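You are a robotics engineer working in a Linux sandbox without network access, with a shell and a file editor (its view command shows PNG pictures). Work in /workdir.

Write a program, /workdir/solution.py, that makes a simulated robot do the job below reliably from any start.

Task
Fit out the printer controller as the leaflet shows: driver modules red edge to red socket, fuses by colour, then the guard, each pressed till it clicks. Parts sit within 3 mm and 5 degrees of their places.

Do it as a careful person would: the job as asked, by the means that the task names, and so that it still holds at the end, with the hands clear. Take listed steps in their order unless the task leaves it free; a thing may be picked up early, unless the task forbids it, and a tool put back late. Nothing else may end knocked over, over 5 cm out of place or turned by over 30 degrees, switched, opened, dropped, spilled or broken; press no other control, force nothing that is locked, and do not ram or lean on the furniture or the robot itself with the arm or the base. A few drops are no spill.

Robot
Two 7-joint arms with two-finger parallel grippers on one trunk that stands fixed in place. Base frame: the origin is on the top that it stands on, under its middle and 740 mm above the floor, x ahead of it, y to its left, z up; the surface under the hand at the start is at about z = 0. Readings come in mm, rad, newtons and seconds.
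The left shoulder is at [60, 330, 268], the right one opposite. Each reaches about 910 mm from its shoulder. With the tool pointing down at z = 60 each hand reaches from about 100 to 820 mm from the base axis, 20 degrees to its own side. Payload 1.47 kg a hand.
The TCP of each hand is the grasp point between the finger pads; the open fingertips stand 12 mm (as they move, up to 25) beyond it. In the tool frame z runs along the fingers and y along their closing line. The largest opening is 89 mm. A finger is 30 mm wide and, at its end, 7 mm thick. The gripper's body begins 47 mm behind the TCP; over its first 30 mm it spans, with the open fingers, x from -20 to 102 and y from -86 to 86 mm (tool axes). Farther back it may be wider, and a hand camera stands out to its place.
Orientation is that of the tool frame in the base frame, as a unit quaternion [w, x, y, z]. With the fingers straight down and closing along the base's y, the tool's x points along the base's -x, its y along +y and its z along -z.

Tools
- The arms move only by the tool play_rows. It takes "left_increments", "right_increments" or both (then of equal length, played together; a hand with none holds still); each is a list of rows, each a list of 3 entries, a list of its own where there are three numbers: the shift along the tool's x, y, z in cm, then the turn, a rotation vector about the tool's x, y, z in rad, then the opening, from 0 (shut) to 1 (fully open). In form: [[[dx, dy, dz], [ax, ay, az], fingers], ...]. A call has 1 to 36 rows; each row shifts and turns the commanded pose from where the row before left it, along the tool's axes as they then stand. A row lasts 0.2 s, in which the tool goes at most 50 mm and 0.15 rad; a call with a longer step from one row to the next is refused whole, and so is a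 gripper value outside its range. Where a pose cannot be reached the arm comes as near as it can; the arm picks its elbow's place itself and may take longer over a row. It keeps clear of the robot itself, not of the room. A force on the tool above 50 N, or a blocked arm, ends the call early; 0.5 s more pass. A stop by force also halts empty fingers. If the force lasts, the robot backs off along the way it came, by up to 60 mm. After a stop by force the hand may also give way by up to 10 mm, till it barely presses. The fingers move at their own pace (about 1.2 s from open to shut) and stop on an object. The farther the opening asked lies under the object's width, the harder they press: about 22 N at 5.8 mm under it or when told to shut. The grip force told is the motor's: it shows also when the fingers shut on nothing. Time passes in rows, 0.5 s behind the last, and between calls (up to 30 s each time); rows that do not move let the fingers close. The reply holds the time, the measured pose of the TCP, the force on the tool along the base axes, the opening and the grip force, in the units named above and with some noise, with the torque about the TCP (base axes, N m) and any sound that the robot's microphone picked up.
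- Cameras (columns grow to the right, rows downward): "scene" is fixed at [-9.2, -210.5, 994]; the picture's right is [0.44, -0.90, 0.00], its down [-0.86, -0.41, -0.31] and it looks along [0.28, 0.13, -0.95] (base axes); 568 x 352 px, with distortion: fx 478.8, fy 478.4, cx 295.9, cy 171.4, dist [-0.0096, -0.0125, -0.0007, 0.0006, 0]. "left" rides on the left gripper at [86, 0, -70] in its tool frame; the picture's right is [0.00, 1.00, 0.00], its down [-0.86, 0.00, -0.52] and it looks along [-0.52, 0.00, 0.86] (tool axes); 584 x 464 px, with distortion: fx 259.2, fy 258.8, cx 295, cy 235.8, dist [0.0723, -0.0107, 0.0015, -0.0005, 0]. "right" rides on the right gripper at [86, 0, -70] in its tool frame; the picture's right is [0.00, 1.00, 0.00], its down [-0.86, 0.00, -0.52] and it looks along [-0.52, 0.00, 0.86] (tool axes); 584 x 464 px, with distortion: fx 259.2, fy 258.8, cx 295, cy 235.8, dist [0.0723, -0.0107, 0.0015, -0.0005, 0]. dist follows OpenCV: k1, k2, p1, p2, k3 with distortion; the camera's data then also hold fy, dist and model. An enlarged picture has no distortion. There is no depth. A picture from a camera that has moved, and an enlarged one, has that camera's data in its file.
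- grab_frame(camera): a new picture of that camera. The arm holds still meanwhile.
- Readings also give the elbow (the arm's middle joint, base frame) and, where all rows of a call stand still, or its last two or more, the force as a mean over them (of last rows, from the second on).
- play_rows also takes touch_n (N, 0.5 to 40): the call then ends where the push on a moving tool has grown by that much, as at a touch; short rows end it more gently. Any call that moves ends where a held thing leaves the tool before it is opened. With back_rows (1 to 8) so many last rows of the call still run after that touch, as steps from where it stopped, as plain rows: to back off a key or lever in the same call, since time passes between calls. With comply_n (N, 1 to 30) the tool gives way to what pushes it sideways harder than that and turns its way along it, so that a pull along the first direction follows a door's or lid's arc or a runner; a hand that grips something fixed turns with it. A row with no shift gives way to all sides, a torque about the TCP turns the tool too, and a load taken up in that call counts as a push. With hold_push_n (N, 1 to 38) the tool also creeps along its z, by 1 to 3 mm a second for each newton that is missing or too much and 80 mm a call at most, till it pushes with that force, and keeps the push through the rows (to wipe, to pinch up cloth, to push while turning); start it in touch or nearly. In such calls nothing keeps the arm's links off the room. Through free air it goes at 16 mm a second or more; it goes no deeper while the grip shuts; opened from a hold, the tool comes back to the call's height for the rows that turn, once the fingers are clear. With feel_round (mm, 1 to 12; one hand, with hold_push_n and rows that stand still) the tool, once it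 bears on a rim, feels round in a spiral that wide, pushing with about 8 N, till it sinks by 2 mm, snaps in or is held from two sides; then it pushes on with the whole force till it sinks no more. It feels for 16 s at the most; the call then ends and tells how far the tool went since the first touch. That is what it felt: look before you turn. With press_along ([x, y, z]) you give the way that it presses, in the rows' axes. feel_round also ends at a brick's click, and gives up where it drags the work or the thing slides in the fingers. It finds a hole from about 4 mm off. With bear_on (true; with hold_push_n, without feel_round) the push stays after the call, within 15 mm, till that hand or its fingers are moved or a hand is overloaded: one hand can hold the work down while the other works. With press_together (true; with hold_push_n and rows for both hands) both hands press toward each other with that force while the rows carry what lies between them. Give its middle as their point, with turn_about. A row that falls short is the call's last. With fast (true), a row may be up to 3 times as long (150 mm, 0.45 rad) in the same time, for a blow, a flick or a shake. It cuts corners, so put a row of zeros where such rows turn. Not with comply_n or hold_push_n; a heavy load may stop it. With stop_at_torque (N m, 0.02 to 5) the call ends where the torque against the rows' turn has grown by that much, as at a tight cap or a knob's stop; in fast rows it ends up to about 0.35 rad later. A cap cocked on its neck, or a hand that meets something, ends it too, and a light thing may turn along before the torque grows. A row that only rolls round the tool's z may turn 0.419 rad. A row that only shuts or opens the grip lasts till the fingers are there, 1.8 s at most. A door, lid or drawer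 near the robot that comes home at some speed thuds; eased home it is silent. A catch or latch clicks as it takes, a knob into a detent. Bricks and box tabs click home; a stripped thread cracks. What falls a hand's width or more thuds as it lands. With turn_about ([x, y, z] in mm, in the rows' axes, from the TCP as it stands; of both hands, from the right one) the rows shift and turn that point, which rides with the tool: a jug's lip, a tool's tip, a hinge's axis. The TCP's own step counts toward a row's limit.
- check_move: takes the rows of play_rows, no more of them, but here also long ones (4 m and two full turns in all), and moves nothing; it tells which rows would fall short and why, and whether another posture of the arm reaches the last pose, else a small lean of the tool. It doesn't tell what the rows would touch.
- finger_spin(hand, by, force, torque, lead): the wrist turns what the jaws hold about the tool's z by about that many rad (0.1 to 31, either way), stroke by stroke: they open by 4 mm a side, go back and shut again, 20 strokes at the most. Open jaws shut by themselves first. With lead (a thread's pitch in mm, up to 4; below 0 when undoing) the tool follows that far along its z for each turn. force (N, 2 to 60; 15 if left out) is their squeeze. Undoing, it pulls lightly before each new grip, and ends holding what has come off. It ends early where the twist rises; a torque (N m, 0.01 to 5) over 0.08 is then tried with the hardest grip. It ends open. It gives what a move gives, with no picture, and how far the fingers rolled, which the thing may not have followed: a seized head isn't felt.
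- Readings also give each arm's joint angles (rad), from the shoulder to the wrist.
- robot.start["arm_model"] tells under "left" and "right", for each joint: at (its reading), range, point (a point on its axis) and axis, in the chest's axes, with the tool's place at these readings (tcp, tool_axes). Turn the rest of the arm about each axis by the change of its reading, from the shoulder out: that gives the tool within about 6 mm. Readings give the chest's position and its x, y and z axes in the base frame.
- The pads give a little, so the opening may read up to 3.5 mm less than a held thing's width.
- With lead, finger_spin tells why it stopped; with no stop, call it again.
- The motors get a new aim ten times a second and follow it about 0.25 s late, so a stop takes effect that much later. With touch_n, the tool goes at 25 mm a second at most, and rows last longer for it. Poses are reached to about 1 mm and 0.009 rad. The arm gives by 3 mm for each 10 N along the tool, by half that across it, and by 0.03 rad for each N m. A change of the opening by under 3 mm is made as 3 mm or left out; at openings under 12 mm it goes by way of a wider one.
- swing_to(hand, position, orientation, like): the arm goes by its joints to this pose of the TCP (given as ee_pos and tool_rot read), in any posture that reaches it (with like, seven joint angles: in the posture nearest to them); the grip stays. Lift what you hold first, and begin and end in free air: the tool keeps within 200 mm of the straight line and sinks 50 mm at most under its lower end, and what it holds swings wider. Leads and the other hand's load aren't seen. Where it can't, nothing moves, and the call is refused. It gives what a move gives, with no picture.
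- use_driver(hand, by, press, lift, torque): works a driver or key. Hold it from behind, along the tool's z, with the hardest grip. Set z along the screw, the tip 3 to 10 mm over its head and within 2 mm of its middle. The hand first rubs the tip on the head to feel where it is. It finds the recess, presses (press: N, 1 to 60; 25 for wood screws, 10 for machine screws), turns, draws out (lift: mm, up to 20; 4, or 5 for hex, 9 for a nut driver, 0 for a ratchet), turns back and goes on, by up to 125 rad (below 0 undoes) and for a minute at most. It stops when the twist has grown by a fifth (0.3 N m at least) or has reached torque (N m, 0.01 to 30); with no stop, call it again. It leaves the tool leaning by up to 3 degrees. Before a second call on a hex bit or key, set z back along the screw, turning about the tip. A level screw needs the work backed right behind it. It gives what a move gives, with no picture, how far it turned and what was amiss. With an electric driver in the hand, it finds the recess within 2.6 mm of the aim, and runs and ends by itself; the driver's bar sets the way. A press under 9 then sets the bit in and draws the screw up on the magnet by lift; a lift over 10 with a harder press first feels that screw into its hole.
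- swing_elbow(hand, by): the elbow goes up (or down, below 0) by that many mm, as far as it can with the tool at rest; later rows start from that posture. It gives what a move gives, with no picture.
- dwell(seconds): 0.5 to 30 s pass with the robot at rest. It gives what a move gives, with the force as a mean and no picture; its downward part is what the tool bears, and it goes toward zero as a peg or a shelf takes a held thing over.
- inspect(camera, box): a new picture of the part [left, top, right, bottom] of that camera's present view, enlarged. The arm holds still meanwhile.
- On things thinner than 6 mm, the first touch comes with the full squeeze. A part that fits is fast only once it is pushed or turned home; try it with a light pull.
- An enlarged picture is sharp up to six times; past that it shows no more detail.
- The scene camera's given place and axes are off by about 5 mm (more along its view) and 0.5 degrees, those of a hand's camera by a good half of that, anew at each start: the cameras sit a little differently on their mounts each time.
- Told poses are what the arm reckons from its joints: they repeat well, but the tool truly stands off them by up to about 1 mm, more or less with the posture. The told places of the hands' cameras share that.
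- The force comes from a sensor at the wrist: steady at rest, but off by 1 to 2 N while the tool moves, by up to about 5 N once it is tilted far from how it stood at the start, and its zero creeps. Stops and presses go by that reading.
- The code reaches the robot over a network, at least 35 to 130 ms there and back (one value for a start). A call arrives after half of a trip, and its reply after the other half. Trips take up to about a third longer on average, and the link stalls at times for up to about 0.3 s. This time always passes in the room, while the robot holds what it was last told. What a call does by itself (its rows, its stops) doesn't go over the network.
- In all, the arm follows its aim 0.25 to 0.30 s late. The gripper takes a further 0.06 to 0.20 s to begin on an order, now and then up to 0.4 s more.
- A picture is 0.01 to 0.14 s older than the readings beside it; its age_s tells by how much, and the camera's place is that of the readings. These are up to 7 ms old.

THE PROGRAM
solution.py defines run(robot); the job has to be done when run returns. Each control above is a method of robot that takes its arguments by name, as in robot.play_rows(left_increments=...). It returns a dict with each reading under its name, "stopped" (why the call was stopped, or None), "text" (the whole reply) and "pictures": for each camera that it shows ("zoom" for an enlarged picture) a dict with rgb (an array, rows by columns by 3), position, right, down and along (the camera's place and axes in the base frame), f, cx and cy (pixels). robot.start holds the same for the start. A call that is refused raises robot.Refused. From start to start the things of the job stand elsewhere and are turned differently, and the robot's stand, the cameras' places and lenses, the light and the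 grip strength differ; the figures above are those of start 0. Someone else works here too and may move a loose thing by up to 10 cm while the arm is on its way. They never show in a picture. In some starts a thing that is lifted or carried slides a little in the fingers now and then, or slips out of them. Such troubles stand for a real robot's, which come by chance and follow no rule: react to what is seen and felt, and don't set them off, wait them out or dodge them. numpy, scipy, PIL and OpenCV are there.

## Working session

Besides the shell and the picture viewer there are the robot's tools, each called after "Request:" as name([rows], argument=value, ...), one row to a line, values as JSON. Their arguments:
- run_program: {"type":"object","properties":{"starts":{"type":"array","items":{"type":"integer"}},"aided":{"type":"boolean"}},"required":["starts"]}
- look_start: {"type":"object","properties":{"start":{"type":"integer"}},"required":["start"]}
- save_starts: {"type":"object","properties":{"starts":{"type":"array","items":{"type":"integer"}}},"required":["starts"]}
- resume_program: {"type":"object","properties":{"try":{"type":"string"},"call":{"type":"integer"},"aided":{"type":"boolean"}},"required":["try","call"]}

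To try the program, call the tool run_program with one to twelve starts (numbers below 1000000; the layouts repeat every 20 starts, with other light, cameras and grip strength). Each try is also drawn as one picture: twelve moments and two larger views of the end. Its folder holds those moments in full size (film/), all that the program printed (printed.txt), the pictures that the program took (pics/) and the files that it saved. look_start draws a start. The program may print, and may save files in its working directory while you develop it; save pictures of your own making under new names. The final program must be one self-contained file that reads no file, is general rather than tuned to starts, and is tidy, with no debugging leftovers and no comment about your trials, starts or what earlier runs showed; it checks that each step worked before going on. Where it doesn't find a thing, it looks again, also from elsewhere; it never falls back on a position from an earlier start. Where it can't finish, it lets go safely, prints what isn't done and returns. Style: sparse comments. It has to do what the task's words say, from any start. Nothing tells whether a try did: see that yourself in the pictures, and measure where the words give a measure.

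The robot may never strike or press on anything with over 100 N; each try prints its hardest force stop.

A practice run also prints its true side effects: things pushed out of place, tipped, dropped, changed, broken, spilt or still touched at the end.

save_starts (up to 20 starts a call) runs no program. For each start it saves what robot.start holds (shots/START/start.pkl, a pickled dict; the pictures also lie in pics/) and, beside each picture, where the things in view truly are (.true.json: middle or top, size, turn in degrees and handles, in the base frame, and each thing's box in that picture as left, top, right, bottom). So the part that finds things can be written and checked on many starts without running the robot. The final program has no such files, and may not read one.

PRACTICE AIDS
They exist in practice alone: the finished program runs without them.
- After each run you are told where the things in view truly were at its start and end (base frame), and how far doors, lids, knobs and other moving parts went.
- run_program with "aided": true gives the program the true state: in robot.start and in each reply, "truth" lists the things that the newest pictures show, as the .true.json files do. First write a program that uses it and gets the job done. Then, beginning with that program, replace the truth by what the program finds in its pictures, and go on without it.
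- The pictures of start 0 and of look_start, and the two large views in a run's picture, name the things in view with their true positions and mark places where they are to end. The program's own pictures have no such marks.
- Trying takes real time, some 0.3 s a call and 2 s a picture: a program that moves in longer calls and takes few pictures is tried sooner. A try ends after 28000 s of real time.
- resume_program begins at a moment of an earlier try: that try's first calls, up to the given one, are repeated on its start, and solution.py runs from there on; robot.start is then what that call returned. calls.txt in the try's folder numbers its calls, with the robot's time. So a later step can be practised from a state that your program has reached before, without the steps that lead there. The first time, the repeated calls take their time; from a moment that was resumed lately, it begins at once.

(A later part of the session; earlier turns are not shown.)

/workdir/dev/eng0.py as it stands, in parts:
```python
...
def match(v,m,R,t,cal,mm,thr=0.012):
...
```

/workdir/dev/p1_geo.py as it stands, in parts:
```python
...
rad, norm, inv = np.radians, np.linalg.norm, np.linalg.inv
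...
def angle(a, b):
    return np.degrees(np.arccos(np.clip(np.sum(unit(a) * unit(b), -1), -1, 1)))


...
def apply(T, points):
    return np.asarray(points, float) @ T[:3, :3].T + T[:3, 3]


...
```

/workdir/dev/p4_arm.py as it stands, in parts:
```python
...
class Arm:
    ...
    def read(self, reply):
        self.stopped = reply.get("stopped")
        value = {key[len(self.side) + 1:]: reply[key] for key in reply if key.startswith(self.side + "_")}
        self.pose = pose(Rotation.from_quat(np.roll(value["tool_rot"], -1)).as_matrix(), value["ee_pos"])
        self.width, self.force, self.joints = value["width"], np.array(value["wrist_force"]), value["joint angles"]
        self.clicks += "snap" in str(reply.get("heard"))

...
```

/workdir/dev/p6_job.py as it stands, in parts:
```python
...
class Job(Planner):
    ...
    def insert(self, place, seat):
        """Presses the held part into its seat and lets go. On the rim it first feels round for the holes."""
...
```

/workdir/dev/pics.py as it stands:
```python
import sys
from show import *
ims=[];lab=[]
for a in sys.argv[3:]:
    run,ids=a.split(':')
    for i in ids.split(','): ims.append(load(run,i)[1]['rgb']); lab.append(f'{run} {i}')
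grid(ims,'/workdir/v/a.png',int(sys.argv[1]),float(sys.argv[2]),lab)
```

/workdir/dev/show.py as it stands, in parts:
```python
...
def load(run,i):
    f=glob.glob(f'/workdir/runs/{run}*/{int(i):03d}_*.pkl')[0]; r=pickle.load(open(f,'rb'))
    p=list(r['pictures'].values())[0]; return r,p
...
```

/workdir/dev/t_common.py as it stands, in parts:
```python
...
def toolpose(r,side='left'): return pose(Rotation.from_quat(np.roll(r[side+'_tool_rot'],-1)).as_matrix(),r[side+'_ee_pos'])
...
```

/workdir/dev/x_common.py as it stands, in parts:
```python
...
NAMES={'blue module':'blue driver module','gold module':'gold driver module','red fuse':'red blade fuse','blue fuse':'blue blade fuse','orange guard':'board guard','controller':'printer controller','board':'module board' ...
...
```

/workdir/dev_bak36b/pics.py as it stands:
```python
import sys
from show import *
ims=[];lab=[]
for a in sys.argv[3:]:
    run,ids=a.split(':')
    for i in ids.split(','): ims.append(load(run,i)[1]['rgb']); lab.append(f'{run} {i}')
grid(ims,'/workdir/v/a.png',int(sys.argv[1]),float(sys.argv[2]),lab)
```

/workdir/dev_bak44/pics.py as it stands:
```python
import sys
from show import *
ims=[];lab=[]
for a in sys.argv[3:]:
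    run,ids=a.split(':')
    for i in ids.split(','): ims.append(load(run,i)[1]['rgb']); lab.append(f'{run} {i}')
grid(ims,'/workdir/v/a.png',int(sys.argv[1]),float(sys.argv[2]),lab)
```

View /workdir/v/a.png

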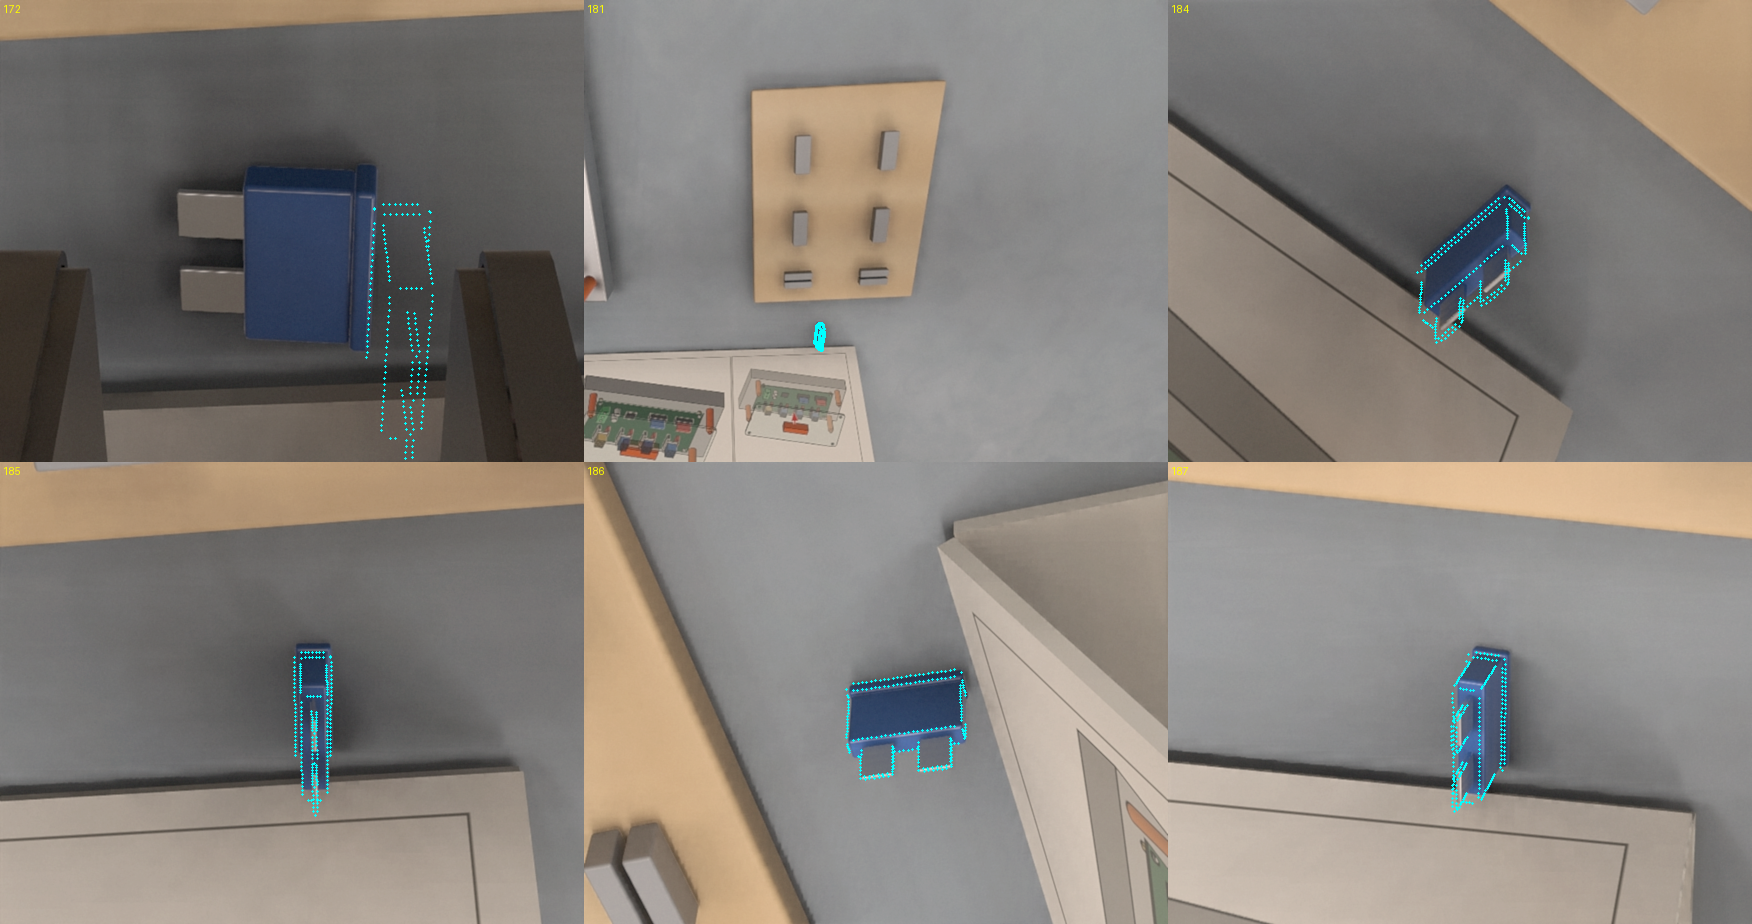

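```bash
cd /workdir; cat runs/0{36,39,44}_start*/log.txt | grep "TROUBLE" | sed -E 's/ z#[0-9]+//; s/in row [0-9]+/in row N/; s/(blue|red|gold) //g' | cut -c1-130 | sort | uniq -c | sort -rn; ls -d runs/0{36,39,44}_start* | wc -l; for d in runs/0{36,39,44}_start*; do echo -n "$(basename $d):$(grep -c TROUBLE $d/log.txt) "; done
```

```text
     29 !!! TROUBLE in is_home: the module is not in its seat
     24 !!! TROUBLE in deliver: the left arm was stopped: stopped in row N (left hand): the held thing left the tool; the commanded pose i
     13 !!! TROUBLE in line_up: the controller is no longer where it was
     11 !!! TROUBLE in drag: the fuse is no longer where it was
      9 !!! TROUBLE in pick: the fingers did not close squarely on the fuse
      8 !!! TROUBLE in line_up: the fuse has turned in the fingers
      6 !!! TROUBLE in pick: the module is no longer where it was
      5 !!! TROUBLE in calibrate: the controller does not look the same from all sides
      3 !!! TROUBLE in stand_fuse: the fuse does not go into the stand
      3 !!! TROUBLE in pick: the fuse is no longer where it was
      3 !!! TROUBLE in calibrate: the controller is not to be seen z#-1
      2 !!! TROUBLE in pick: the right arm was stopped: stopped in row N (right hand): the held thing left the tool; the commanded pose is
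      2 !!! TROUBLE in pick: the left arm was stopped: stopped in row N (left hand): the held thing left the tool; the commanded pose is n
      2 !!! TROUBLE in pick: the left arm was stopped: out of reach
      2 !!! TROUBLE in pick: the fingers met something on their way to the module
      2 !!! TROUBLE in line_up: the left arm was stopped: stopped in row N (left hand): the force on the tool changed by as much as was as
      2 !!! TROUBLE in lay: the part is not where it was set down
      2 !!! TROUBLE in lay: the left arm was stopped: stopped in row N (left hand): the held thing left the tool; the commanded pose is no
      1 !!! TROUBLE in stand_fuse: the left arm was stopped: stopped in row N (left hand): the force on the tool changed by as much as was
      1 !!! TROUBLE in recover: the left arm was stopped: stopped in row N (left hand): the held thing left the tool; the commanded pose i
      1 !!! TROUBLE in put_aside: the left arm was stopped: stopped in row N (left hand): the held thing left the tool; the commanded pose
      1 !!! TROUBLE in pick: the right arm was stopped: out of reach
      1 !!! TROUBLE in line_up: the right arm was stopped: stopped in row N (right hand): the force on the tool changed by as much as was 
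      1 !!! TROUBLE in lay: the left arm was stopped: stopped in row N (left hand): the force on the tool changed by as much as was asked;
      1 !!! TROUBLE in lay: the fuse met something as it was set down
      1 !!! TROUBLE in insert: the module does not click home
      1 !!! TROUBLE in drag: the module is no longer where it was
      1 !!! TROUBLE in deliver: the right arm was stopped: stopped in row N (right hand): the held thing left the tool; the commanded pose
      1 !!! TROUBLE in check_held: the fuse does not lie in the fingers as it should
36
036_start70:6 036_start80:4 036_start81:2 036_start84:1 036_start85:0 036_start87:2 036_start88:15 036_start90:3 036_start91:3 036_start96:4 036_start97:0 036_start98:20 039_start102:2 039_start103:3 039_start106:1 039_start108:0 039_start109:2 039_start112:1 039_start113:0 039_start114:5 039_start115:17 039_start117:3 039_start118:2 039_start119:0 044_start120:0 044_start121:17 044_start124:5 044_start125:0 044_start127:3 044_start130:1 044_start131:1 044_start132:2 044_start135:8 044_start136:4 044_start137:0 044_start139:2 
```

```bash
cd /workdir/dev; cat > t_stat.py <<'E'
from t_common import *
import re
rows=[]
for d in sorted(glob.glob('/workdir/runs/0[34][694]_start*')):
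    run=os.path.basename(d)
    if run[:3] not in('036','039','044'): continue
    L=open(d+'/log.txt').read().split('\n')
    for k,l in enumerate(L):
        m=re.match(r'< plan \d+s (\w+ \w+) at \[(.*?)\] tilt (\d+) -> (\w+) axis (\d) w ([\d.]+) open ([\d.]+) lean (\d+) twist (-?\d+) hold at \[(.*?)\] phi (\d+)',l)
        if not m: continue
        tr=None;res='ok'
        for l2 in L[k+1:]:
            if l2.startswith('   track') and tr is None:
                mm=re.match(r'   track \w+ \w+ ([\d.]+) d=\[(.*?)\] ([\d.]+)deg zoom#(\d+)',l2); tr=(float(mm[1]),np.array(mm[2].split(),float),int(mm[4]))
            if 'TROUBLE' in l2: res=re.sub(r'!!! TROUBLE in |(blue|red|gold) |z#\d+|in row \d+','',l2)[:75]; break
            if l2.startswith('< deliver') or l2.startswith('> plan'): break
        rows.append((run,m[1],int(m[3]),m[4],int(m[5]),float(m[6]),int(m[8]),np.array(m[10].split(),float),int(m[11]),tr,res))
pickle.dump(rows,open('/tmp/rows.pkl','wb'))
import collections
C=collections.defaultdict(list)
for r in rows: C[(r[1].split()[1],r[3],r[4],r[5])].append(r)
for k,v in sorted(C.items()):
    print(k,len(v),dict(collections.Counter(x[-1] for x in v)))
E
python3 t_stat.py
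```

```text
('fuse', 'lay', 0, 19.2) 41 {'ok': 36, 'pick: the fuse is no longer where it was ': 3, 'lay: the left arm was stopped: stopped  (left hand): the held thing left th': 1, 'lay: the part is not where it was set down ': 1}
('fuse', 'lay', 2, 19.0) 11 {'pick: the fingers did not close squarely on the fuse ': 7, 'ok': 3, 'deliver: the left arm was stopped: stopped  (left hand): the held thing lef': 1}
('fuse', 'seat', 1, 5.4) 68 {'ok': 62, 'pick: the left arm was stopped: stopped  (left hand): the held thing left t': 2, 'line_up: the fuse has turned in the fingers ': 4}
('fuse', 'stand', 0, 19.2) 74 {'deliver: the left arm was stopped: stopped  (left hand): the held thing lef': 1, 'ok': 64, 'stand_fuse: the fuse does not go into the stand ': 2, 'pick: the fingers did not close squarely on the fuse ': 2, 'line_up: the fuse has turned in the fingers ': 2, 'lay: the fuse met something as it was set down ': 1, 'check_held: the fuse does not lie in the fingers as it should ': 1, 'line_up: the left arm was stopped: stopped  (left hand): the force on the t': 1}
('guard', 'seat', 1, 14.0) 37 {'ok': 32, 'pick: the right arm was stopped: out of reach ': 1, 'line_up: the right arm was stopped: stopped  (right hand): the force on the': 1, 'pick: the right arm was stopped: stopped  (right hand): the held thing left': 2, 'deliver: the right arm was stopped: stopped  (right hand): the held thing l': 1}
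('module', 'lay', 0, 15.3) 14 {'ok': 12, 'pick: the fingers met something on their way to the module ': 1, 'deliver: the left arm was stopped: stopped  (left hand): the held thing lef': 1}
('module', 'lay', 1, 15.0) 1 {'ok': 1}
('module', 'lay', 1, 20.4) 42 {'deliver: the left arm was stopped: stopped  (left hand): the held thing lef': 2, 'ok': 37, 'pick: the module is no longer where it was ': 2, 'lay: the left arm was stopped: stopped  (left hand): the force on the tool ': 1}
('module', 'lay', 2, 23.0) 47 {'lay: the left arm was stopped: stopped  (left hand): the held thing left th': 1, 'ok': 39, 'deliver: the left arm was stopped: stopped  (left hand): the held thing lef': 5, 'pick: the fingers met something on their way to the module ': 1, 'pick: the module is no longer where it was ': 1}
('module', 'seat', 1, 15.0) 140 {'ok': 130, 'line_up: the left arm was stopped: stopped  (left hand): the force on the t': 1, 'insert: the module does not click home ': 1, 'line_up: the controller is no longer where it was ': 3, 'deliver: the left arm was stopped: stopped  (left hand): the held thing lef': 4, 'pick: the module is no longer where it was ': 1}
('module', 'stand', 0, 15.3) 14 {'ok': 13, 'lay: the part is not where it was set down ': 1}
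('module', 'stand', 1, 15.0) 105 {'ok': 94, 'pick: the module is no longer where it was ': 2, 'deliver: the left arm was stopped: stopped  (left hand): the held thing lef': 7, 'pick: the left arm was stopped: out of reach ': 2}
('module', 'stand', 1, 20.4) 2 {'ok': 2}
```

```bash
cd /workdir; for f in runs/0{36,39,44}_start*/log.txt; do grep -H -B22 "TROUBLE in drag" $f | grep -E "find|TROUBLE|touch_n': 3.5" | cut -c6-170; done
```

```text
036_start70/log.txt-[562] l 14 {'touch_n': 3.5} t=976.4 p=[361.4, -151.5, 31.3] w=0.0/20 F=[0.0, -0.1, 0.1] el=482 q=[0.9, 0.6, 0.1, 1.8, -0.1, 0.7, -2.0] stopped in
036_start70/log.txt-   find red fuse 2 [ 353. -140.    6.] 0.81 110 tilt 179 zoom#119
036_start70/log.txt-[578] l 15 {'touch_n': 3.5} t=1003.7 p=[356.3, -140.2, 42.8] w=0.0/21 F=[-0.1, 0.1, 2.6] el=493 q=[0.9, 0.5, 0.1, 1.9, -0.1, 0.7, -2.0]  
036_start70/log.txt:!!! TROUBLE in drag: the red fuse is no longer where it was z#119
036_start87/log.txt-   find red fuse 2 [305. -29.   8.] 0.85 185 tilt 91 zoom#83
036_start87/log.txt-   find blue fuse 2 [314.  68.  14.] 0.82 186 tilt 87 zoom#85
036_start87/log.txt-[455] l 15 {'touch_n': 3.5} t=824.0 p=[305.9, -29.0, 34.4] w=0.0/15 F=[0.4, 0.4, 0.2] el=540 q=[0.8, 0.2, 0.1, 2.4, -0.1, 0.5, -1.3]  
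036_start87/log.txt:!!! TROUBLE in drag: the red fuse is no longer where it was z#85
036_start96/log.txt-   find blue fuse 2 [364. 174.   6.] 0.95 215 tilt 103 zoom#79
036_start96/log.txt-   find red fuse 2 [379.  91.   7.] 0.87 213 tilt 86 zoom#81
036_start96/log.txt-[421] l 15 {'touch_n': 3.5} t=783.8 p=[381.9, 93.3, 27.9] w=0.0/18 F=[0.1, -0.2, 0.1] el=545 q=[-0.0, 0.2, 0.6, 2.5, -0.3, 0.5, -2.4]  
036_start96/log.txt:!!! TROUBLE in drag: the red fuse is no longer where it was z#81
039_start114/log.txt-[789] l 16 {'touch_n': 3.5} t=1388.5 p=[373.3, 170.1, 37.5] w=0.0/22 F=[-0.4, 0.9, -0.7] el=560 q=[0.3, 0.0, 0.2, 2.7, -0.0, 0.4, -0.2]  
039_start114/log.txt:!!! TROUBLE in drag: the blue fuse is no longer where it was z#161
039_start115/log.txt-   find blue module 2 [293.  35.  30.] 0.20 32 tilt 94 zoom#45
039_start115/log.txt-   find red fuse 2 [275.  17.  14.] 0.94 161 tilt 87 zoom#45
039_start115/log.txt-   find blue fuse 2 [293.  35.  30.] 0.27 64 tilt 111 zoom#45
039_start115/log.txt-   find gold module 2 [202.  47.  23.] 0.91 43 tilt 0 zoom#47
039_start115/log.txt-   find blue module 2 [295.  43.  23.] 0.10 -16 tilt 70 zoom#49
039_start115/log.txt-   find blue fuse 2 [295.  43.  23.] 0.89 112 tilt 2 zoom#49
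039_start115/log.txt-[215] l 16 {'touch_n': 3.5} t=415.4 p=[180.9, -73.1, 42.6] w=0.0/23 F=[-0.3, 0.0, 0.1] el=543 q=[0.6, 0.2, 0.7, 2.4, -0.3, 0.5, 0.2]  
039_start115/log.txt:!!! TROUBLE in drag: the blue module is no longer where it was z#49
044_start121/log.txt-   find blue fuse 2 [353.  84.   7.] 0.63 104 tilt 174 zoom#185
044_start121/log.txt-   find blue fuse 3 [355.  84.   7.] 0.55 124 tilt 178 zoom#186
044_start121/log.txt-   find blue fuse 4 [355.  84.   7.] 0.52 122 tilt 179 zoom#187
044_start121/log.txt-[956] l 15 {'touch_n': 3.5} t=1739.4 p=[357.2, 85.1, 43.8] w=0.0/22 F=[-0.8, 0.8, -0.3] el=555 q=[0.4, 0.1, 0.3, 2.6, -0.1, 0.5, -2.6]  
044_start121/log.txt:!!! TROUBLE in drag: the blue fuse is no longer where it was z#187
044_start121/log.txt-   find blue fuse 2 [353.  85.   7.] 0.55 89 tilt 25 zoom#192
044_start121/log.txt-   find blue fuse 3 [355.  85.   7.] 0.53 121 tilt 179 zoom#193
044_start121/log.txt-   find blue fuse 4 [355.  85.   7.] 0.54 115 tilt 179 zoom#194
044_start121/log.txt-[987] l 14 {'touch_n': 3.5} t=1808.9 p=[350.2, 85.2, 44.4] w=0.0/18 F=[-0.8, 0.9, 0.1] el=556 q=[0.4, 0.1, 0.3, 2.6, -0.0, 0.5, -2.1]  
044_start121/log.txt:!!! TROUBLE in drag: the blue fuse is no longer where it was z#194
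044_start121/log.txt-   find blue fuse 2 [354.  85.   7.] 0.35 91 tilt 166 zoom#199
044_start121/log.txt-   find blue fuse 3 [354.  85.   7.] 0.57 126 tilt 179 zoom#200
044_start121/log.txt-   find blue fuse 4 [354.  85.   7.] 0.57 118 tilt 179 zoom#201
044_start121/log.txt-[1017] l 14 {'touch_n': 3.5} t=1875.3 p=[357.2, 85.6, 43.5] w=0.0/19 F=[-0.8, 1.2, 0.0] el=555 q=[0.5, 0.1, 0.2, 2.6, -0.0, 0.5, -2.6]  
044_start121/log.txt:!!! TROUBLE in drag: the blue fuse is no longer where it was z#201
044_start127/log.txt-[426] l 16 {'touch_n': 3.5} t=744.5 p=[302.1, -29.6, 35.9] w=0.0/23 F=[0.4, 0.8, 1.7] el=540 q=[0.7, 0.2, 0.3, 2.4, -0.1, 0.5, -0.4]  
044_start127/log.txt:!!! TROUBLE in drag: the red fuse is no longer where it was z#71
044_start127/log.txt-   find red fuse 2 [299. -30.  10.] 0.85 187 tilt 103 zoom#77
044_start127/log.txt-   find blue fuse 2 [311.  68.  14.] 0.89 187 tilt 87 zoom#79
044_start127/log.txt-[456] l 15 {'touch_n': 3.5} t=802.0 p=[300.0, -29.7, 36.6] w=0.0/20 F=[0.6, 0.6, 1.1] el=540 q=[0.7, 0.2, 0.3, 2.4, -0.1, 0.5, -0.2]  
044_start127/log.txt:!!! TROUBLE in drag: the red fuse is no longer where it was z#79
044_start127/log.txt-   find red fuse 2 [300. -31.  10.] 0.83 186 tilt 104 zoom#85
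044_start127/log.txt-   find blue fuse 2 [311.  68.  14.] 0.91 183 tilt 87 zoom#87
044_start127/log.txt-[485] l 16 {'touch_n': 3.5} t=858.3 p=[300.1, -30.0, 36.9] w=0.0/23 F=[0.7, 0.5, 0.3] el=541 q=[0.7, 0.2, 0.3, 2.4, -0.1, 0.5, 0.1]  
044_start127/log.txt:!!! TROUBLE in drag: the red fuse is no longer where it was z#87
044_start136/log.txt-[383] l 15 {'touch_n': 3.5} t=698.0 p=[381.5, 75.7, 29.5] w=0.0/18 F=[-0.1, 0.2, 2.9] el=545 q=[0.4, 0.2, 0.2, 2.5, -0.1, 0.5, -2.6]  
044_start136/log.txt:!!! TROUBLE in drag: the red fuse is no longer where it was z#70
```

```bash
cd /workdir; for f in runs/0{36,39,44}_start*/log.txt; do grep -H -B45 "fuse has turned" $f | grep -E "< plan|track|refit|TROUBLE|check_held 1" | cut -c6-190; done
```

```text
036_start96/log.txt-< plan 3s red fuse at [416. 182.   2.] tilt 87 -> stand axis 0 w 19.2 open 28.2 lean 52 twist -48 hold at [-12.   0.  26.] phi 35
036_start96/log.txt-   track red fuse 0.80 d=[-0.13 -0.17  0.  ] 0.4deg zoom#90
036_start96/log.txt-   track red fuse 0.86 d=[ 0.45 -0.87 -1.64] 12.3deg zoom#91
036_start96/log.txt-   track red fuse 0.78 d=[-0.16 -0.06  0.2 ] 8.0deg zoom#92
036_start96/log.txt-   refit board 0.69 d=[0.5  0.57 0.  ] 0.1deg zoom#92
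036_start96/log.txt:!!! TROUBLE in line_up: the red fuse has turned in the fingers z#92
039_start103/log.txt-   track blue fuse 0.89 d=[-0.01 -0.09  0.07] 0.3deg zoom#101
039_start103/log.txt-< check_held 1s G [11.7  0.3 23.3] turned 0.2
039_start103/log.txt-< plan 3s blue fuse at [389. 245.   3.] tilt 87 -> stand axis 0 w 19.2 open 28.2 lean 52 twist -73 hold at [-12.    0.   25.2] phi 35
039_start103/log.txt-   track blue fuse 0.81 d=[-0.45 -0.23 -0.02] 0.4deg zoom#104
039_start103/log.txt-   track blue fuse 0.64 d=[ 0.58 -0.15 -0.62] 6.7deg zoom#105
039_start103/log.txt-< check_held 1s G [-12.4  -0.2  26.1] turned 6.6
039_start103/log.txt-   track blue fuse 0.69 d=[-1.   -0.02 -1.12] 8.7deg zoom#106
039_start103/log.txt-   refit board 0.55 d=[0.05 0.06 0.  ] 0.3deg zoom#106
039_start103/log.txt:!!! TROUBLE in line_up: the blue fuse has turned in the fingers z#106
039_start109/log.txt-< plan 1s blue fuse at [346.  88.  23.] tilt 1 -> seat axis 1 w 5.4 open 14.4 lean 1 twist -53 hold at [ 0.   0.  21.1] phi 0
039_start109/log.txt-   track blue fuse 0.96 d=[-0.43  0.53  0.02] 0.1deg zoom#113
039_start109/log.txt-   track blue fuse 0.44 d=[0.03 0.01 0.02] 0.3deg zoom#114
039_start109/log.txt-< check_held 1s G [ 0.4  0.3 21.3] turned 0.3
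039_start109/log.txt-   track blue fuse 0.51 d=[-0.01  0.01  0.01] 0.3deg zoom#115
039_start109/log.txt-< check_held 1s G [ 0.4  0.3 21.3] turned 0.3
039_start109/log.txt-   refit controller 0.88 d=[-0.26 -0.36  0.17] 0.1deg zoom#115
039_start109/log.txt-   track blue fuse 0.53 d=[ 0.01 -0.01 -0.  ] 8.2deg zoom#116
039_start109/log.txt-< check_held 1s G [ 0.8  0.3 21.3] turned 8.5
039_start109/log.txt-   refit controller 0.72 d=[ 0.22  0.   -0.02] 0.0deg zoom#116
039_start109/log.txt:!!! TROUBLE in line_up: the blue fuse has turned in the fingers z#116
039_start114/log.txt-< plan 1s blue fuse at [344. 144.  23.] tilt 0 -> seat axis 1 w 5.4 open 14.4 lean 5 twist -56 hold at [ 0.   0.  21.1] phi 5
039_start114/log.txt-   track blue fuse 0.95 d=[0.02 0.06 0.05] 0.3deg zoom#175
039_start114/log.txt-   track blue fuse 0.78 d=[-0.47  0.42 -0.39] 0.6deg zoom#176
039_start114/log.txt-< check_held 1s G [-1.2  0.6 22.2] turned 0.7
039_start114/log.txt-   track blue fuse 0.56 d=[0.08 0.03 0.02] 0.3deg zoom#177
039_start114/log.txt-   refit controller 0.88 d=[-0.01 -0.09 -0.09] 0.0deg zoom#177
039_start114/log.txt-   track blue fuse 0.67 d=[ 0.69  0.11 -0.77] 4.0deg zoom#178
039_start114/log.txt-   refit controller 0.91 d=[-0.02  0.01 -0.09] 0.0deg zoom#178
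039_start114/log.txt-   track blue fuse 0.64 d=[ 0.09 -0.04  1.47] 8.2deg zoom#179
039_start114/log.txt-   refit controller 0.91 d=[ 0.17  0.08 -0.  ] 0.2deg zoom#179
039_start114/log.txt:!!! TROUBLE in line_up: the blue fuse has turned in the fingers z#179
044_start121/log.txt-!!! TROUBLE in stand_fuse: the left arm was stopped: stopped in row 3 (left hand): the force on the tool changed by as much as was asked; the commanded pose now lie
044_start121/log.txt-   track blue fuse 0.68 d=[-0.09 -0.   -0.07] 0.4deg zoom#238
044_start121/log.txt-   track blue fuse 0.85 d=[ 1.59 -0.44 -1.87] 9.5deg zoom#239
044_start121/log.txt-   refit board 0.88 d=[ 0.22 -0.08  0.  ] 0.1deg zoom#239
044_start121/log.txt:!!! TROUBLE in line_up: the blue fuse has turned in the fingers z#239
044_start131/log.txt-   track red fuse 0.62 d=[-0.   -0.01 -0.01] 0.1deg zoom#99
044_start131/log.txt-   refit controller 0.88 d=[0.13 0.15 0.08] 0.0deg zoom#99
044_start131/log.txt-   track red fuse 0.89 d=[-0.05 -0.03  1.49] 4.0deg zoom#100
044_start131/log.txt-   refit controller 0.86 d=[ 0.11 -0.06 -0.05] 0.2deg zoom#100
044_start131/log.txt-   track red fuse 0.63 d=[ 0.31  0.79 -2.22] 6.0deg zoom#101
044_start131/log.txt-< check_held 1s G [-1.5 -0.4 23. ] turned 6.7
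044_start131/log.txt-   refit controller 0.87 d=[0.16 0.02 0.01] 0.1deg zoom#101
044_start131/log.txt:!!! TROUBLE in line_up: the red fuse has turned in the fingers z#101
044_start136/log.txt-< plan 2s red fuse at [337. 140.  23.] tilt 0 -> seat axis 1 w 5.4 open 14.4 lean 0 twist -51 hold at [ 5.   0.  20.4] phi 0
044_start136/log.txt-   track red fuse 0.79 d=[-0.22  0.04  0.05] 0.3deg zoom#93
044_start136/log.txt-   track red fuse 0.40 d=[0.03 0.05 0.04] 0.3deg zoom#94
044_start136/log.txt-< check_held 1s G [ 4.8  0.2 20.9] turned 0.1
044_start136/log.txt-   track red fuse 0.56 d=[-0.63  0.58 -1.94] 4.3deg zoom#95
044_start136/log.txt-< check_held 1s G [ 5.1  0.9 22.8] turned 4.3
044_start136/log.txt-   refit controller 0.75 d=[ 0.17 -0.14  0.06] 0.1deg zoom#95
044_start136/log.txt-   track red fuse 0.49 d=[ 0.02 -0.02  0.02] 0.2deg zoom#96
044_start136/log.txt-   refit controller 0.75 d=[-0.25 -0.07 -0.14] 0.1deg zoom#96
044_start136/log.txt-   track red fuse 0.69 d=[ 2.01  0.26 -9.4 ] 28.2deg zoom#97
044_start136/log.txt-< check_held 1s G [ 2.6  0.1 32.8] turned 32.5
044_start136/log.txt-   refit controller 0.72 d=[ 0.16 -0.02  0.11] 0.3deg zoom#97
044_start136/log.txt:!!! TROUBLE in line_up: the red fuse has turned in the fingers z#97
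044_start136/log.txt-   track red fuse 0.45 d=[0.02 0.   0.01] 0.2deg zoom#100
044_start136/log.txt-   track red fuse 0.52 d=[ 0.66  0.06 -1.07] 5.9deg zoom#101
044_start136/log.txt-   refit controller 0.95 d=[0.11 0.07 0.11] 0.0deg zoom#101
044_start136/log.txt:!!! TROUBLE in line_up: the red fuse has turned in the fingers z#101
```

```bash
cd /workdir/dev; python3 pics.py 4 0.75 044_start136:94,95,96,97 044_start131:98,99,100,101 039_start109:114,115,116,117; python3 - <<'E'
import sys; sys.path.insert(0,'.')
from t_common import *
for run,ids,n in (('044_start136',(94,95,96,97),'red blade'),('044_start131',(98,99,100,101),'red blade'),('039_start109',(114,115,116,117),'blue blade')):
    for i in ids:
        r=load(run,i)[0]; T=toolpose(r)
        print(run,i,[(apply(inv(T),t['centre']).round(1),t['tilt']) for t in r['truth'] if n in t['name']], round(angle(T[:3,2],-Z),1))
E
```

```text
044_start136 94 [(array([ 4. , -0.1, 27.1]), 1)] 0.3
044_start136 95 [(array([ 5.1,  0.5, 29.5]), 3)] 0.4
044_start136 96 [(array([ 4.9,  0.4, 29.7]), 1)] 4.0
044_start136 97 [(array([ 4.6,  0.8, 29.4]), 1)] 4.5
044_start131 98 [(array([ 0.1, -0.5, 26.3]), 2)] 5.0
044_start131 99 [(array([ 0.4,  0.4, 26.4]), 5)] 0.7
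044_start131 100 [(array([ 0.1, -0. , 25.8]), 5)] 0.7
044_start131 101 [(array([ 0.5,  0.6, 26. ]), 2)] 4.4
039_start109 114 [(array([ 0.9, -0.1, 26.7]), 4)] 0.8
039_start109 115 [(array([ 0.7, -0.2, 26.9]), 4)] 0.8
039_start109 116 [(array([ 0.6,  0.2, 27.1]), 4)] 0.8
039_start109 117 [(array([ 1.2, -0.2, 27.1]), 4)] 0.0
```

View /workdir/v/a.png

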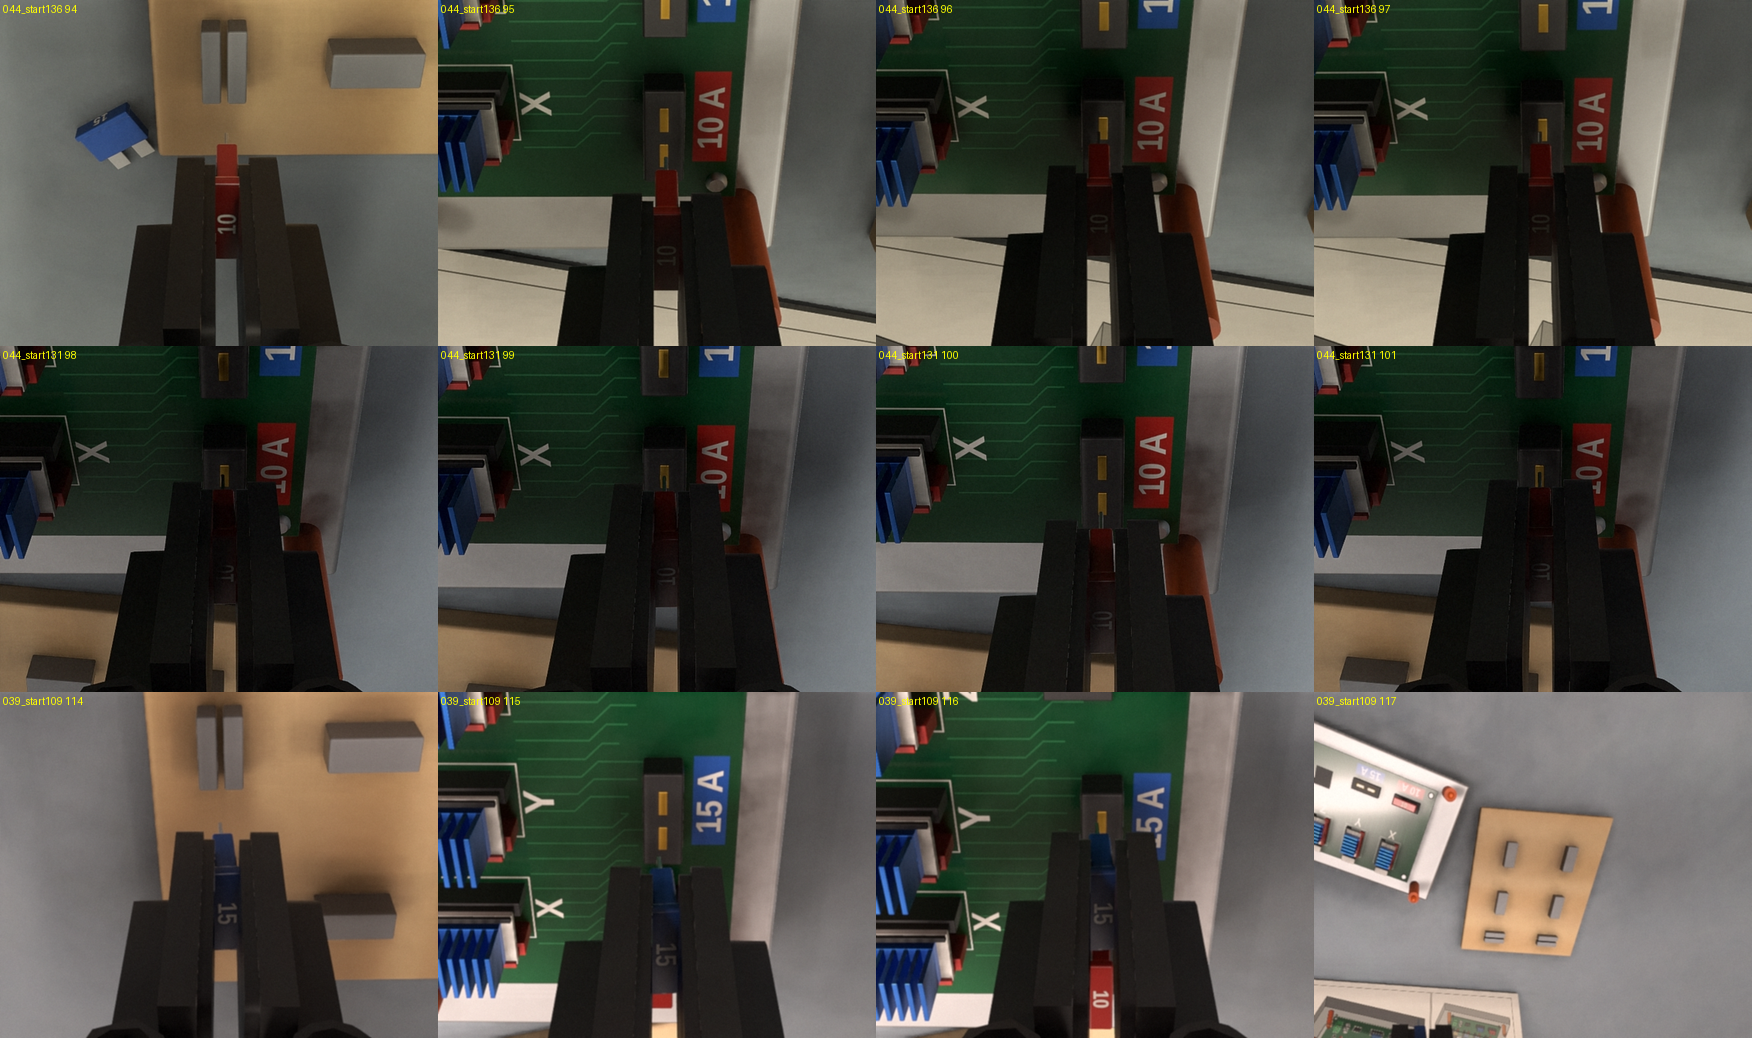

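```bash
cd /workdir/dev; cat > t_stat2.py <<'E'
from t_common import *
import re,collections
out=[]
for d in sorted(glob.glob('/workdir/runs/0[34][694]_start*')):
    run=os.path.basename(d)
    if run[:3] not in('036','039','044'): continue
    L=open(d+'/log.txt').read().split('\n'); prev=None; look=None; inheld=False
    for k,l in enumerate(L):
        if l.startswith('> pick'): prev=None; look=None
        if l.startswith('> line_up'): look=0
        if l.startswith('< line_up') or 'TROUBLE' in l: look=None
        m=re.match(r'   track (\w+ \w+) ([\d.]+) d=\[(.*?)\] ([\d.]+)deg zoom#(\d+)',l)
        if m and L[k-1].startswith('> check_held') and 'guard' not in m[1]:
            try: r=pickle.load(open(f'{d}/{int(m[5]):03d}_zoom.pkl','rb'))
            except FileNotFoundError: continue
            T=toolpose(r); c=[(apply(inv(T),t['centre']),t['tilt']) for t in r['truth'] if t['name']==NAMES[m[1]]]
            if not c: continue
            c=min(c,key=lambda x:norm(x[0]-(0,0,25)))
            if prev is not None: out.append((run,int(m[5]),m[1].split()[1],look,float(m[2]),norm(np.array(m[3].split(),float)),float(m[4]),norm(c[0]-prev)))
            prev=c[0]
            if look is not None: look+=1
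pickle.dump(out,open('/tmp/out2.pkl','wb'))
for kind in('module','fuse'):
  for name,sel in(('first',lambda x:x in(0,None)),('later',lambda x:x not in(0,None))):
    o=[x for x in out if x[2]==kind and sel(x[3])]
    print(kind,name,len(o),'true>1.6:',sum(x[7]>1.6 for x in o),'est>1.2|3deg:',sum(x[5]>1.2 or x[6]>3 for x in o))
    for x in o:
        if x[7]>1.6 or x[5]>1.2 or x[6]>3: print('    ',x[0],x[1],'look',x[3],'share',x[4],f'est {x[5]:.1f} {x[6]} true {x[7]:.1f}')
E
python3 t_stat2.py
```

```text
module first 367 true>1.6: 49 est>1.2|3deg: 31
     036_start70 53 look 0 share 0.86 est 1.6 1.3 true 2.3
     036_start80 36 look 0 share 0.72 est 1.7 1.9 true 2.7
     036_start80 42 look None share 0.38 est 2.7 1.7 true 4.5
     036_start85 56 look 0 share 0.86 est 2.9 3.0 true 3.6
     036_start87 27 look 0 share 0.73 est 0.0 0.4 true 2.4
     036_start87 34 look None share 0.87 est 0.2 0.8 true 1.6
     036_start88 43 look 0 share 0.88 est 1.6 0.5 true 2.3
     036_start88 48 look 0 share 0.74 est 0.8 4.2 true 2.0
     036_start88 52 look None share 0.65 est 1.4 11.2 true 2.3
     036_start88 53 look None share 0.79 est 0.2 7.0 true 0.6
     036_start88 90 look 0 share 0.83 est 0.6 1.2 true 1.9
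     036_start88 94 look 0 share 0.83 est 2.2 0.8 true 3.3
     036_start88 97 look None share 0.79 est 1.9 0.2 true 2.4
     036_start88 130 look None share 0.58 est 0.0 0.2 true 3.0
     036_start88 155 look None share 0.84 est 2.1 2.2 true 1.9
     036_start88 160 look 0 share 0.76 est 2.2 0.9 true 2.5
     036_start88 171 look None share 0.79 est 1.6 4.7 true 1.8
     036_start90 28 look None share 0.79 est 2.1 0.8 true 3.1
     036_start90 97 look None share 0.94 est 1.5 1.7 true 1.2
     036_start91 27 look None share 0.85 est 4.2 1.0 true 3.4
     036_start91 39 look None share 0.74 est 2.2 10.5 true 0.5
     036_start97 38 look 0 share 0.81 est 0.0 0.4 true 1.8
     036_start98 56 look None share 0.85 est 2.6 1.6 true 2.6
     039_start102 39 look None share 0.91 est 2.2 0.8 true 2.6
     039_start102 80 look 0 share 0.78 est 2.4 2.1 true 2.4
     039_start102 92 look 0 share 0.87 est 2.0 0.4 true 2.6
     039_start103 27 look None share 0.91 est 1.8 1.5 true 2.7
     039_start103 28 look 0 share 0.89 est 2.0 1.0 true 3.1
     039_start103 52 look 0 share 0.85 est 1.3 0.3 true 2.7
     039_start103 69 look 0 share 0.86 est 0.1 0.0 true 1.6
     039_start106 22 look None share 0.87 est 0.1 0.3 true 1.9
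     039_start106 27 look 0 share 0.77 est 1.9 1.5 true 1.9
     039_start106 77 look None share 0.78 est 0.0 0.9 true 2.9
     039_start108 28 look 0 share 0.88 est 0.1 0.2 true 1.8
     039_start108 51 look None share 0.88 est 0.3 2.4 true 1.7
     039_start109 63 look None share 0.86 est 0.1 0.5 true 1.6
     039_start113 27 look None share 0.86 est 0.1 1.4 true 2.3
     039_start113 32 look 0 share 0.78 est 0.2 0.3 true 2.1
     039_start113 43 look None share 0.77 est 0.2 0.5 true 2.0
     044_start120 57 look None share 0.79 est 1.4 9.0 true 0.8
     044_start121 30 look 0 share 0.75 est 2.1 1.8 true 2.5
     044_start121 36 look None share 0.7 est 0.0 0.1 true 2.1
     044_start121 53 look None share 0.8 est 0.1 0.7 true 1.7
     044_start121 59 look 0 share 0.81 est 0.0 0.4 true 1.9
     044_start124 39 look None share 0.91 est 0.1 0.5 true 2.1
     044_start124 64 look 0 share 0.85 est 0.2 0.2 true 1.8
     044_start124 115 look 0 share 0.84 est 2.9 0.2 true 4.2
     044_start127 31 look None share 0.84 est 0.0 0.4 true 1.8
     044_start132 69 look 0 share 0.85 est 0.2 0.1 true 1.7
     044_start135 102 look None share 0.9 est 0.0 0.2 true 2.0
     044_start135 112 look 0 share 0.86 est 1.5 0.3 true 2.5
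     044_start135 118 look 0 share 0.9 est 0.2 3.9 true 0.3
     044_start136 35 look 0 share 0.79 est 2.5 1.8 true 3.5
     044_start139 78 look 0 share 0.84 est 1.0 1.9 true 1.7
module later 178 true>1.6: 2 est>1.2|3deg: 6
     036_start81 49 look 2 share 0.8 est 0.4 4.0 true 0.7
     036_start87 28 look 1 share 0.82 est 0.0 0.4 true 2.6
     039_start102 81 look 1 share 0.86 est 0.2 3.7 true 0.6
     039_start106 28 look 1 share 0.81 est 0.1 4.1 true 0.8
     039_start115 23 look 1 share 0.81 est 1.6 2.4 true 2.5
     044_start121 60 look 1 share 0.88 est 0.3 3.3 true 0.3
     044_start136 24 look 1 share 0.83 est 0.4 3.2 true 1.1
fuse first 203 true>1.6: 29 est>1.2|3deg: 36
     036_start70 202 look 0 share 0.87 est 1.5 3.8 true 1.5
     036_start81 83 look None share 0.7 est 0.6 4.2 true 0.3
     036_start90 148 look 0 share 0.75 est 0.1 0.4 true 1.7
     036_start90 155 look 0 share 0.68 est 2.2 0.7 true 3.5
     036_start96 92 look 0 share 0.78 est 0.3 8.0 true 0.7
     036_start96 102 look None share 0.73 est 2.8 13.2 true 0.4
     036_start97 79 look 0 share 0.93 est 0.4 3.1 true 1.0
     036_start97 86 look 0 share 0.67 est 2.1 5.8 true 1.1
     039_start103 92 look 0 share 0.67 est 2.0 0.6 true 2.5
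     039_start103 101 look None share 0.89 est 0.1 0.3 true 1.8
     039_start103 106 look 0 share 0.69 est 1.5 8.7 true 1.5
     039_start106 88 look None share 0.77 est 2.5 1.4 true 2.0
     039_start106 114 look 0 share 0.83 est 1.8 1.2 true 2.4
     039_start108 87 look 0 share 0.82 est 0.2 3.6 true 1.2
     039_start109 119 look None share 0.52 est 0.1 8.3 true 0.7
     039_start112 107 look None share 0.71 est 1.3 8.4 true 0.7
     039_start112 124 look 0 share 0.75 est 0.3 3.5 true 0.5
     039_start113 76 look 0 share 0.77 est 0.1 0.8 true 2.8
     039_start113 89 look 0 share 0.82 est 0.1 4.1 true 1.1
     039_start114 147 look None share 0.9 est 1.3 0.4 true 2.1
     039_start114 152 look 0 share 0.86 est 0.1 3.9 true 1.2
     039_start114 183 look 0 share 0.59 est 1.4 0.3 true 0.7
     044_start121 108 look None share 0.89 est 0.3 2.7 true 2.8
     044_start121 118 look 0 share 0.54 est 1.3 4.4 true 1.9
     044_start121 125 look 0 share 0.44 est 0.0 0.3 true 2.3
     044_start121 146 look None share 0.76 est 0.9 7.2 true 4.0
     044_start121 149 look None share 0.6 est 0.1 0.1 true 3.3
     044_start121 160 look None share 0.91 est 0.5 0.7 true 1.8
     044_start121 230 look 0 share 0.87 est 1.4 5.1 true 1.8
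     044_start121 233 look None share 0.8 est 1.6 7.8 true 3.0
     044_start121 234 look 0 share 0.8 est 0.1 0.3 true 3.1
     044_start121 238 look None share 0.68 est 0.1 0.4 true 3.1
     044_start121 239 look 0 share 0.85 est 2.5 9.5 true 3.0
     044_start121 242 look None share 0.88 est 1.6 8.0 true 2.8
     044_start124 156 look None share 0.82 est 1.6 0.8 true 2.3
     044_start124 168 look 0 share 0.43 est 0.1 0.3 true 1.8
     044_start124 179 look 0 share 0.89 est 0.1 0.4 true 2.1
     044_start124 186 look 0 share 0.73 est 2.7 0.4 true 3.2
     044_start130 109 look 0 share 0.81 est 0.2 3.7 true 1.3
     044_start130 115 look 0 share 0.7 est 1.5 5.0 true 0.2
     044_start131 100 look 0 share 0.89 est 1.5 4.0 true 0.8
     044_start131 104 look None share 0.87 est 1.5 4.4 true 1.3
     044_start135 124 look None share 0.89 est 0.1 1.1 true 1.9
     044_start136 83 look None share 0.47 est 5.3 1.7 true 6.0
     044_start136 88 look 0 share 0.81 est 2.3 0.6 true 2.3
     044_start136 95 look 0 share 0.56 est 2.1 4.3 true 2.7
     044_start136 100 look None share 0.45 est 0.0 0.2 true 2.1
     044_start136 101 look 0 share 0.52 est 1.3 5.9 true 0.3
     044_start139 132 look 0 share 0.85 est 0.1 4.0 true 1.5
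fuse later 177 true>1.6: 1 est>1.2|3deg: 16
     036_start96 156 look 2 share 0.61 est 0.9 5.5 true 0.8
     036_start97 87 look 1 share 0.71 est 1.3 0.9 true 0.8
     039_start102 109 look 1 share 0.61 est 1.5 0.2 true 3.1
     039_start102 110 look 2 share 0.66 est 1.4 0.5 true 0.6
     039_start109 116 look 1 share 0.53 est 0.0 8.2 true 0.4
     039_start114 178 look 1 share 0.67 est 1.0 4.0 true 0.2
     039_start114 179 look 2 share 0.64 est 1.5 8.2 true 0.5
     039_start114 184 look 1 share 0.62 est 1.5 4.2 true 0.7
     044_start121 119 look 1 share 0.72 est 1.3 1.4 true 0.8
     044_start121 126 look 1 share 0.66 est 1.5 0.3 true 0.4
     044_start131 98 look 1 share 0.74 est 1.7 4.5 true 0.8
     044_start131 101 look 1 share 0.63 est 2.4 6.0 true 0.8
     044_start135 142 look 1 share 0.84 est 0.2 4.8 true 0.7
     044_start136 97 look 2 share 0.69 est 9.6 28.2 true 0.6
     044_start137 81 look 1 share 0.44 est 0.6 3.1 true 0.7
     044_start137 82 look 2 share 0.43 est 1.8 3.6 true 0.9
```

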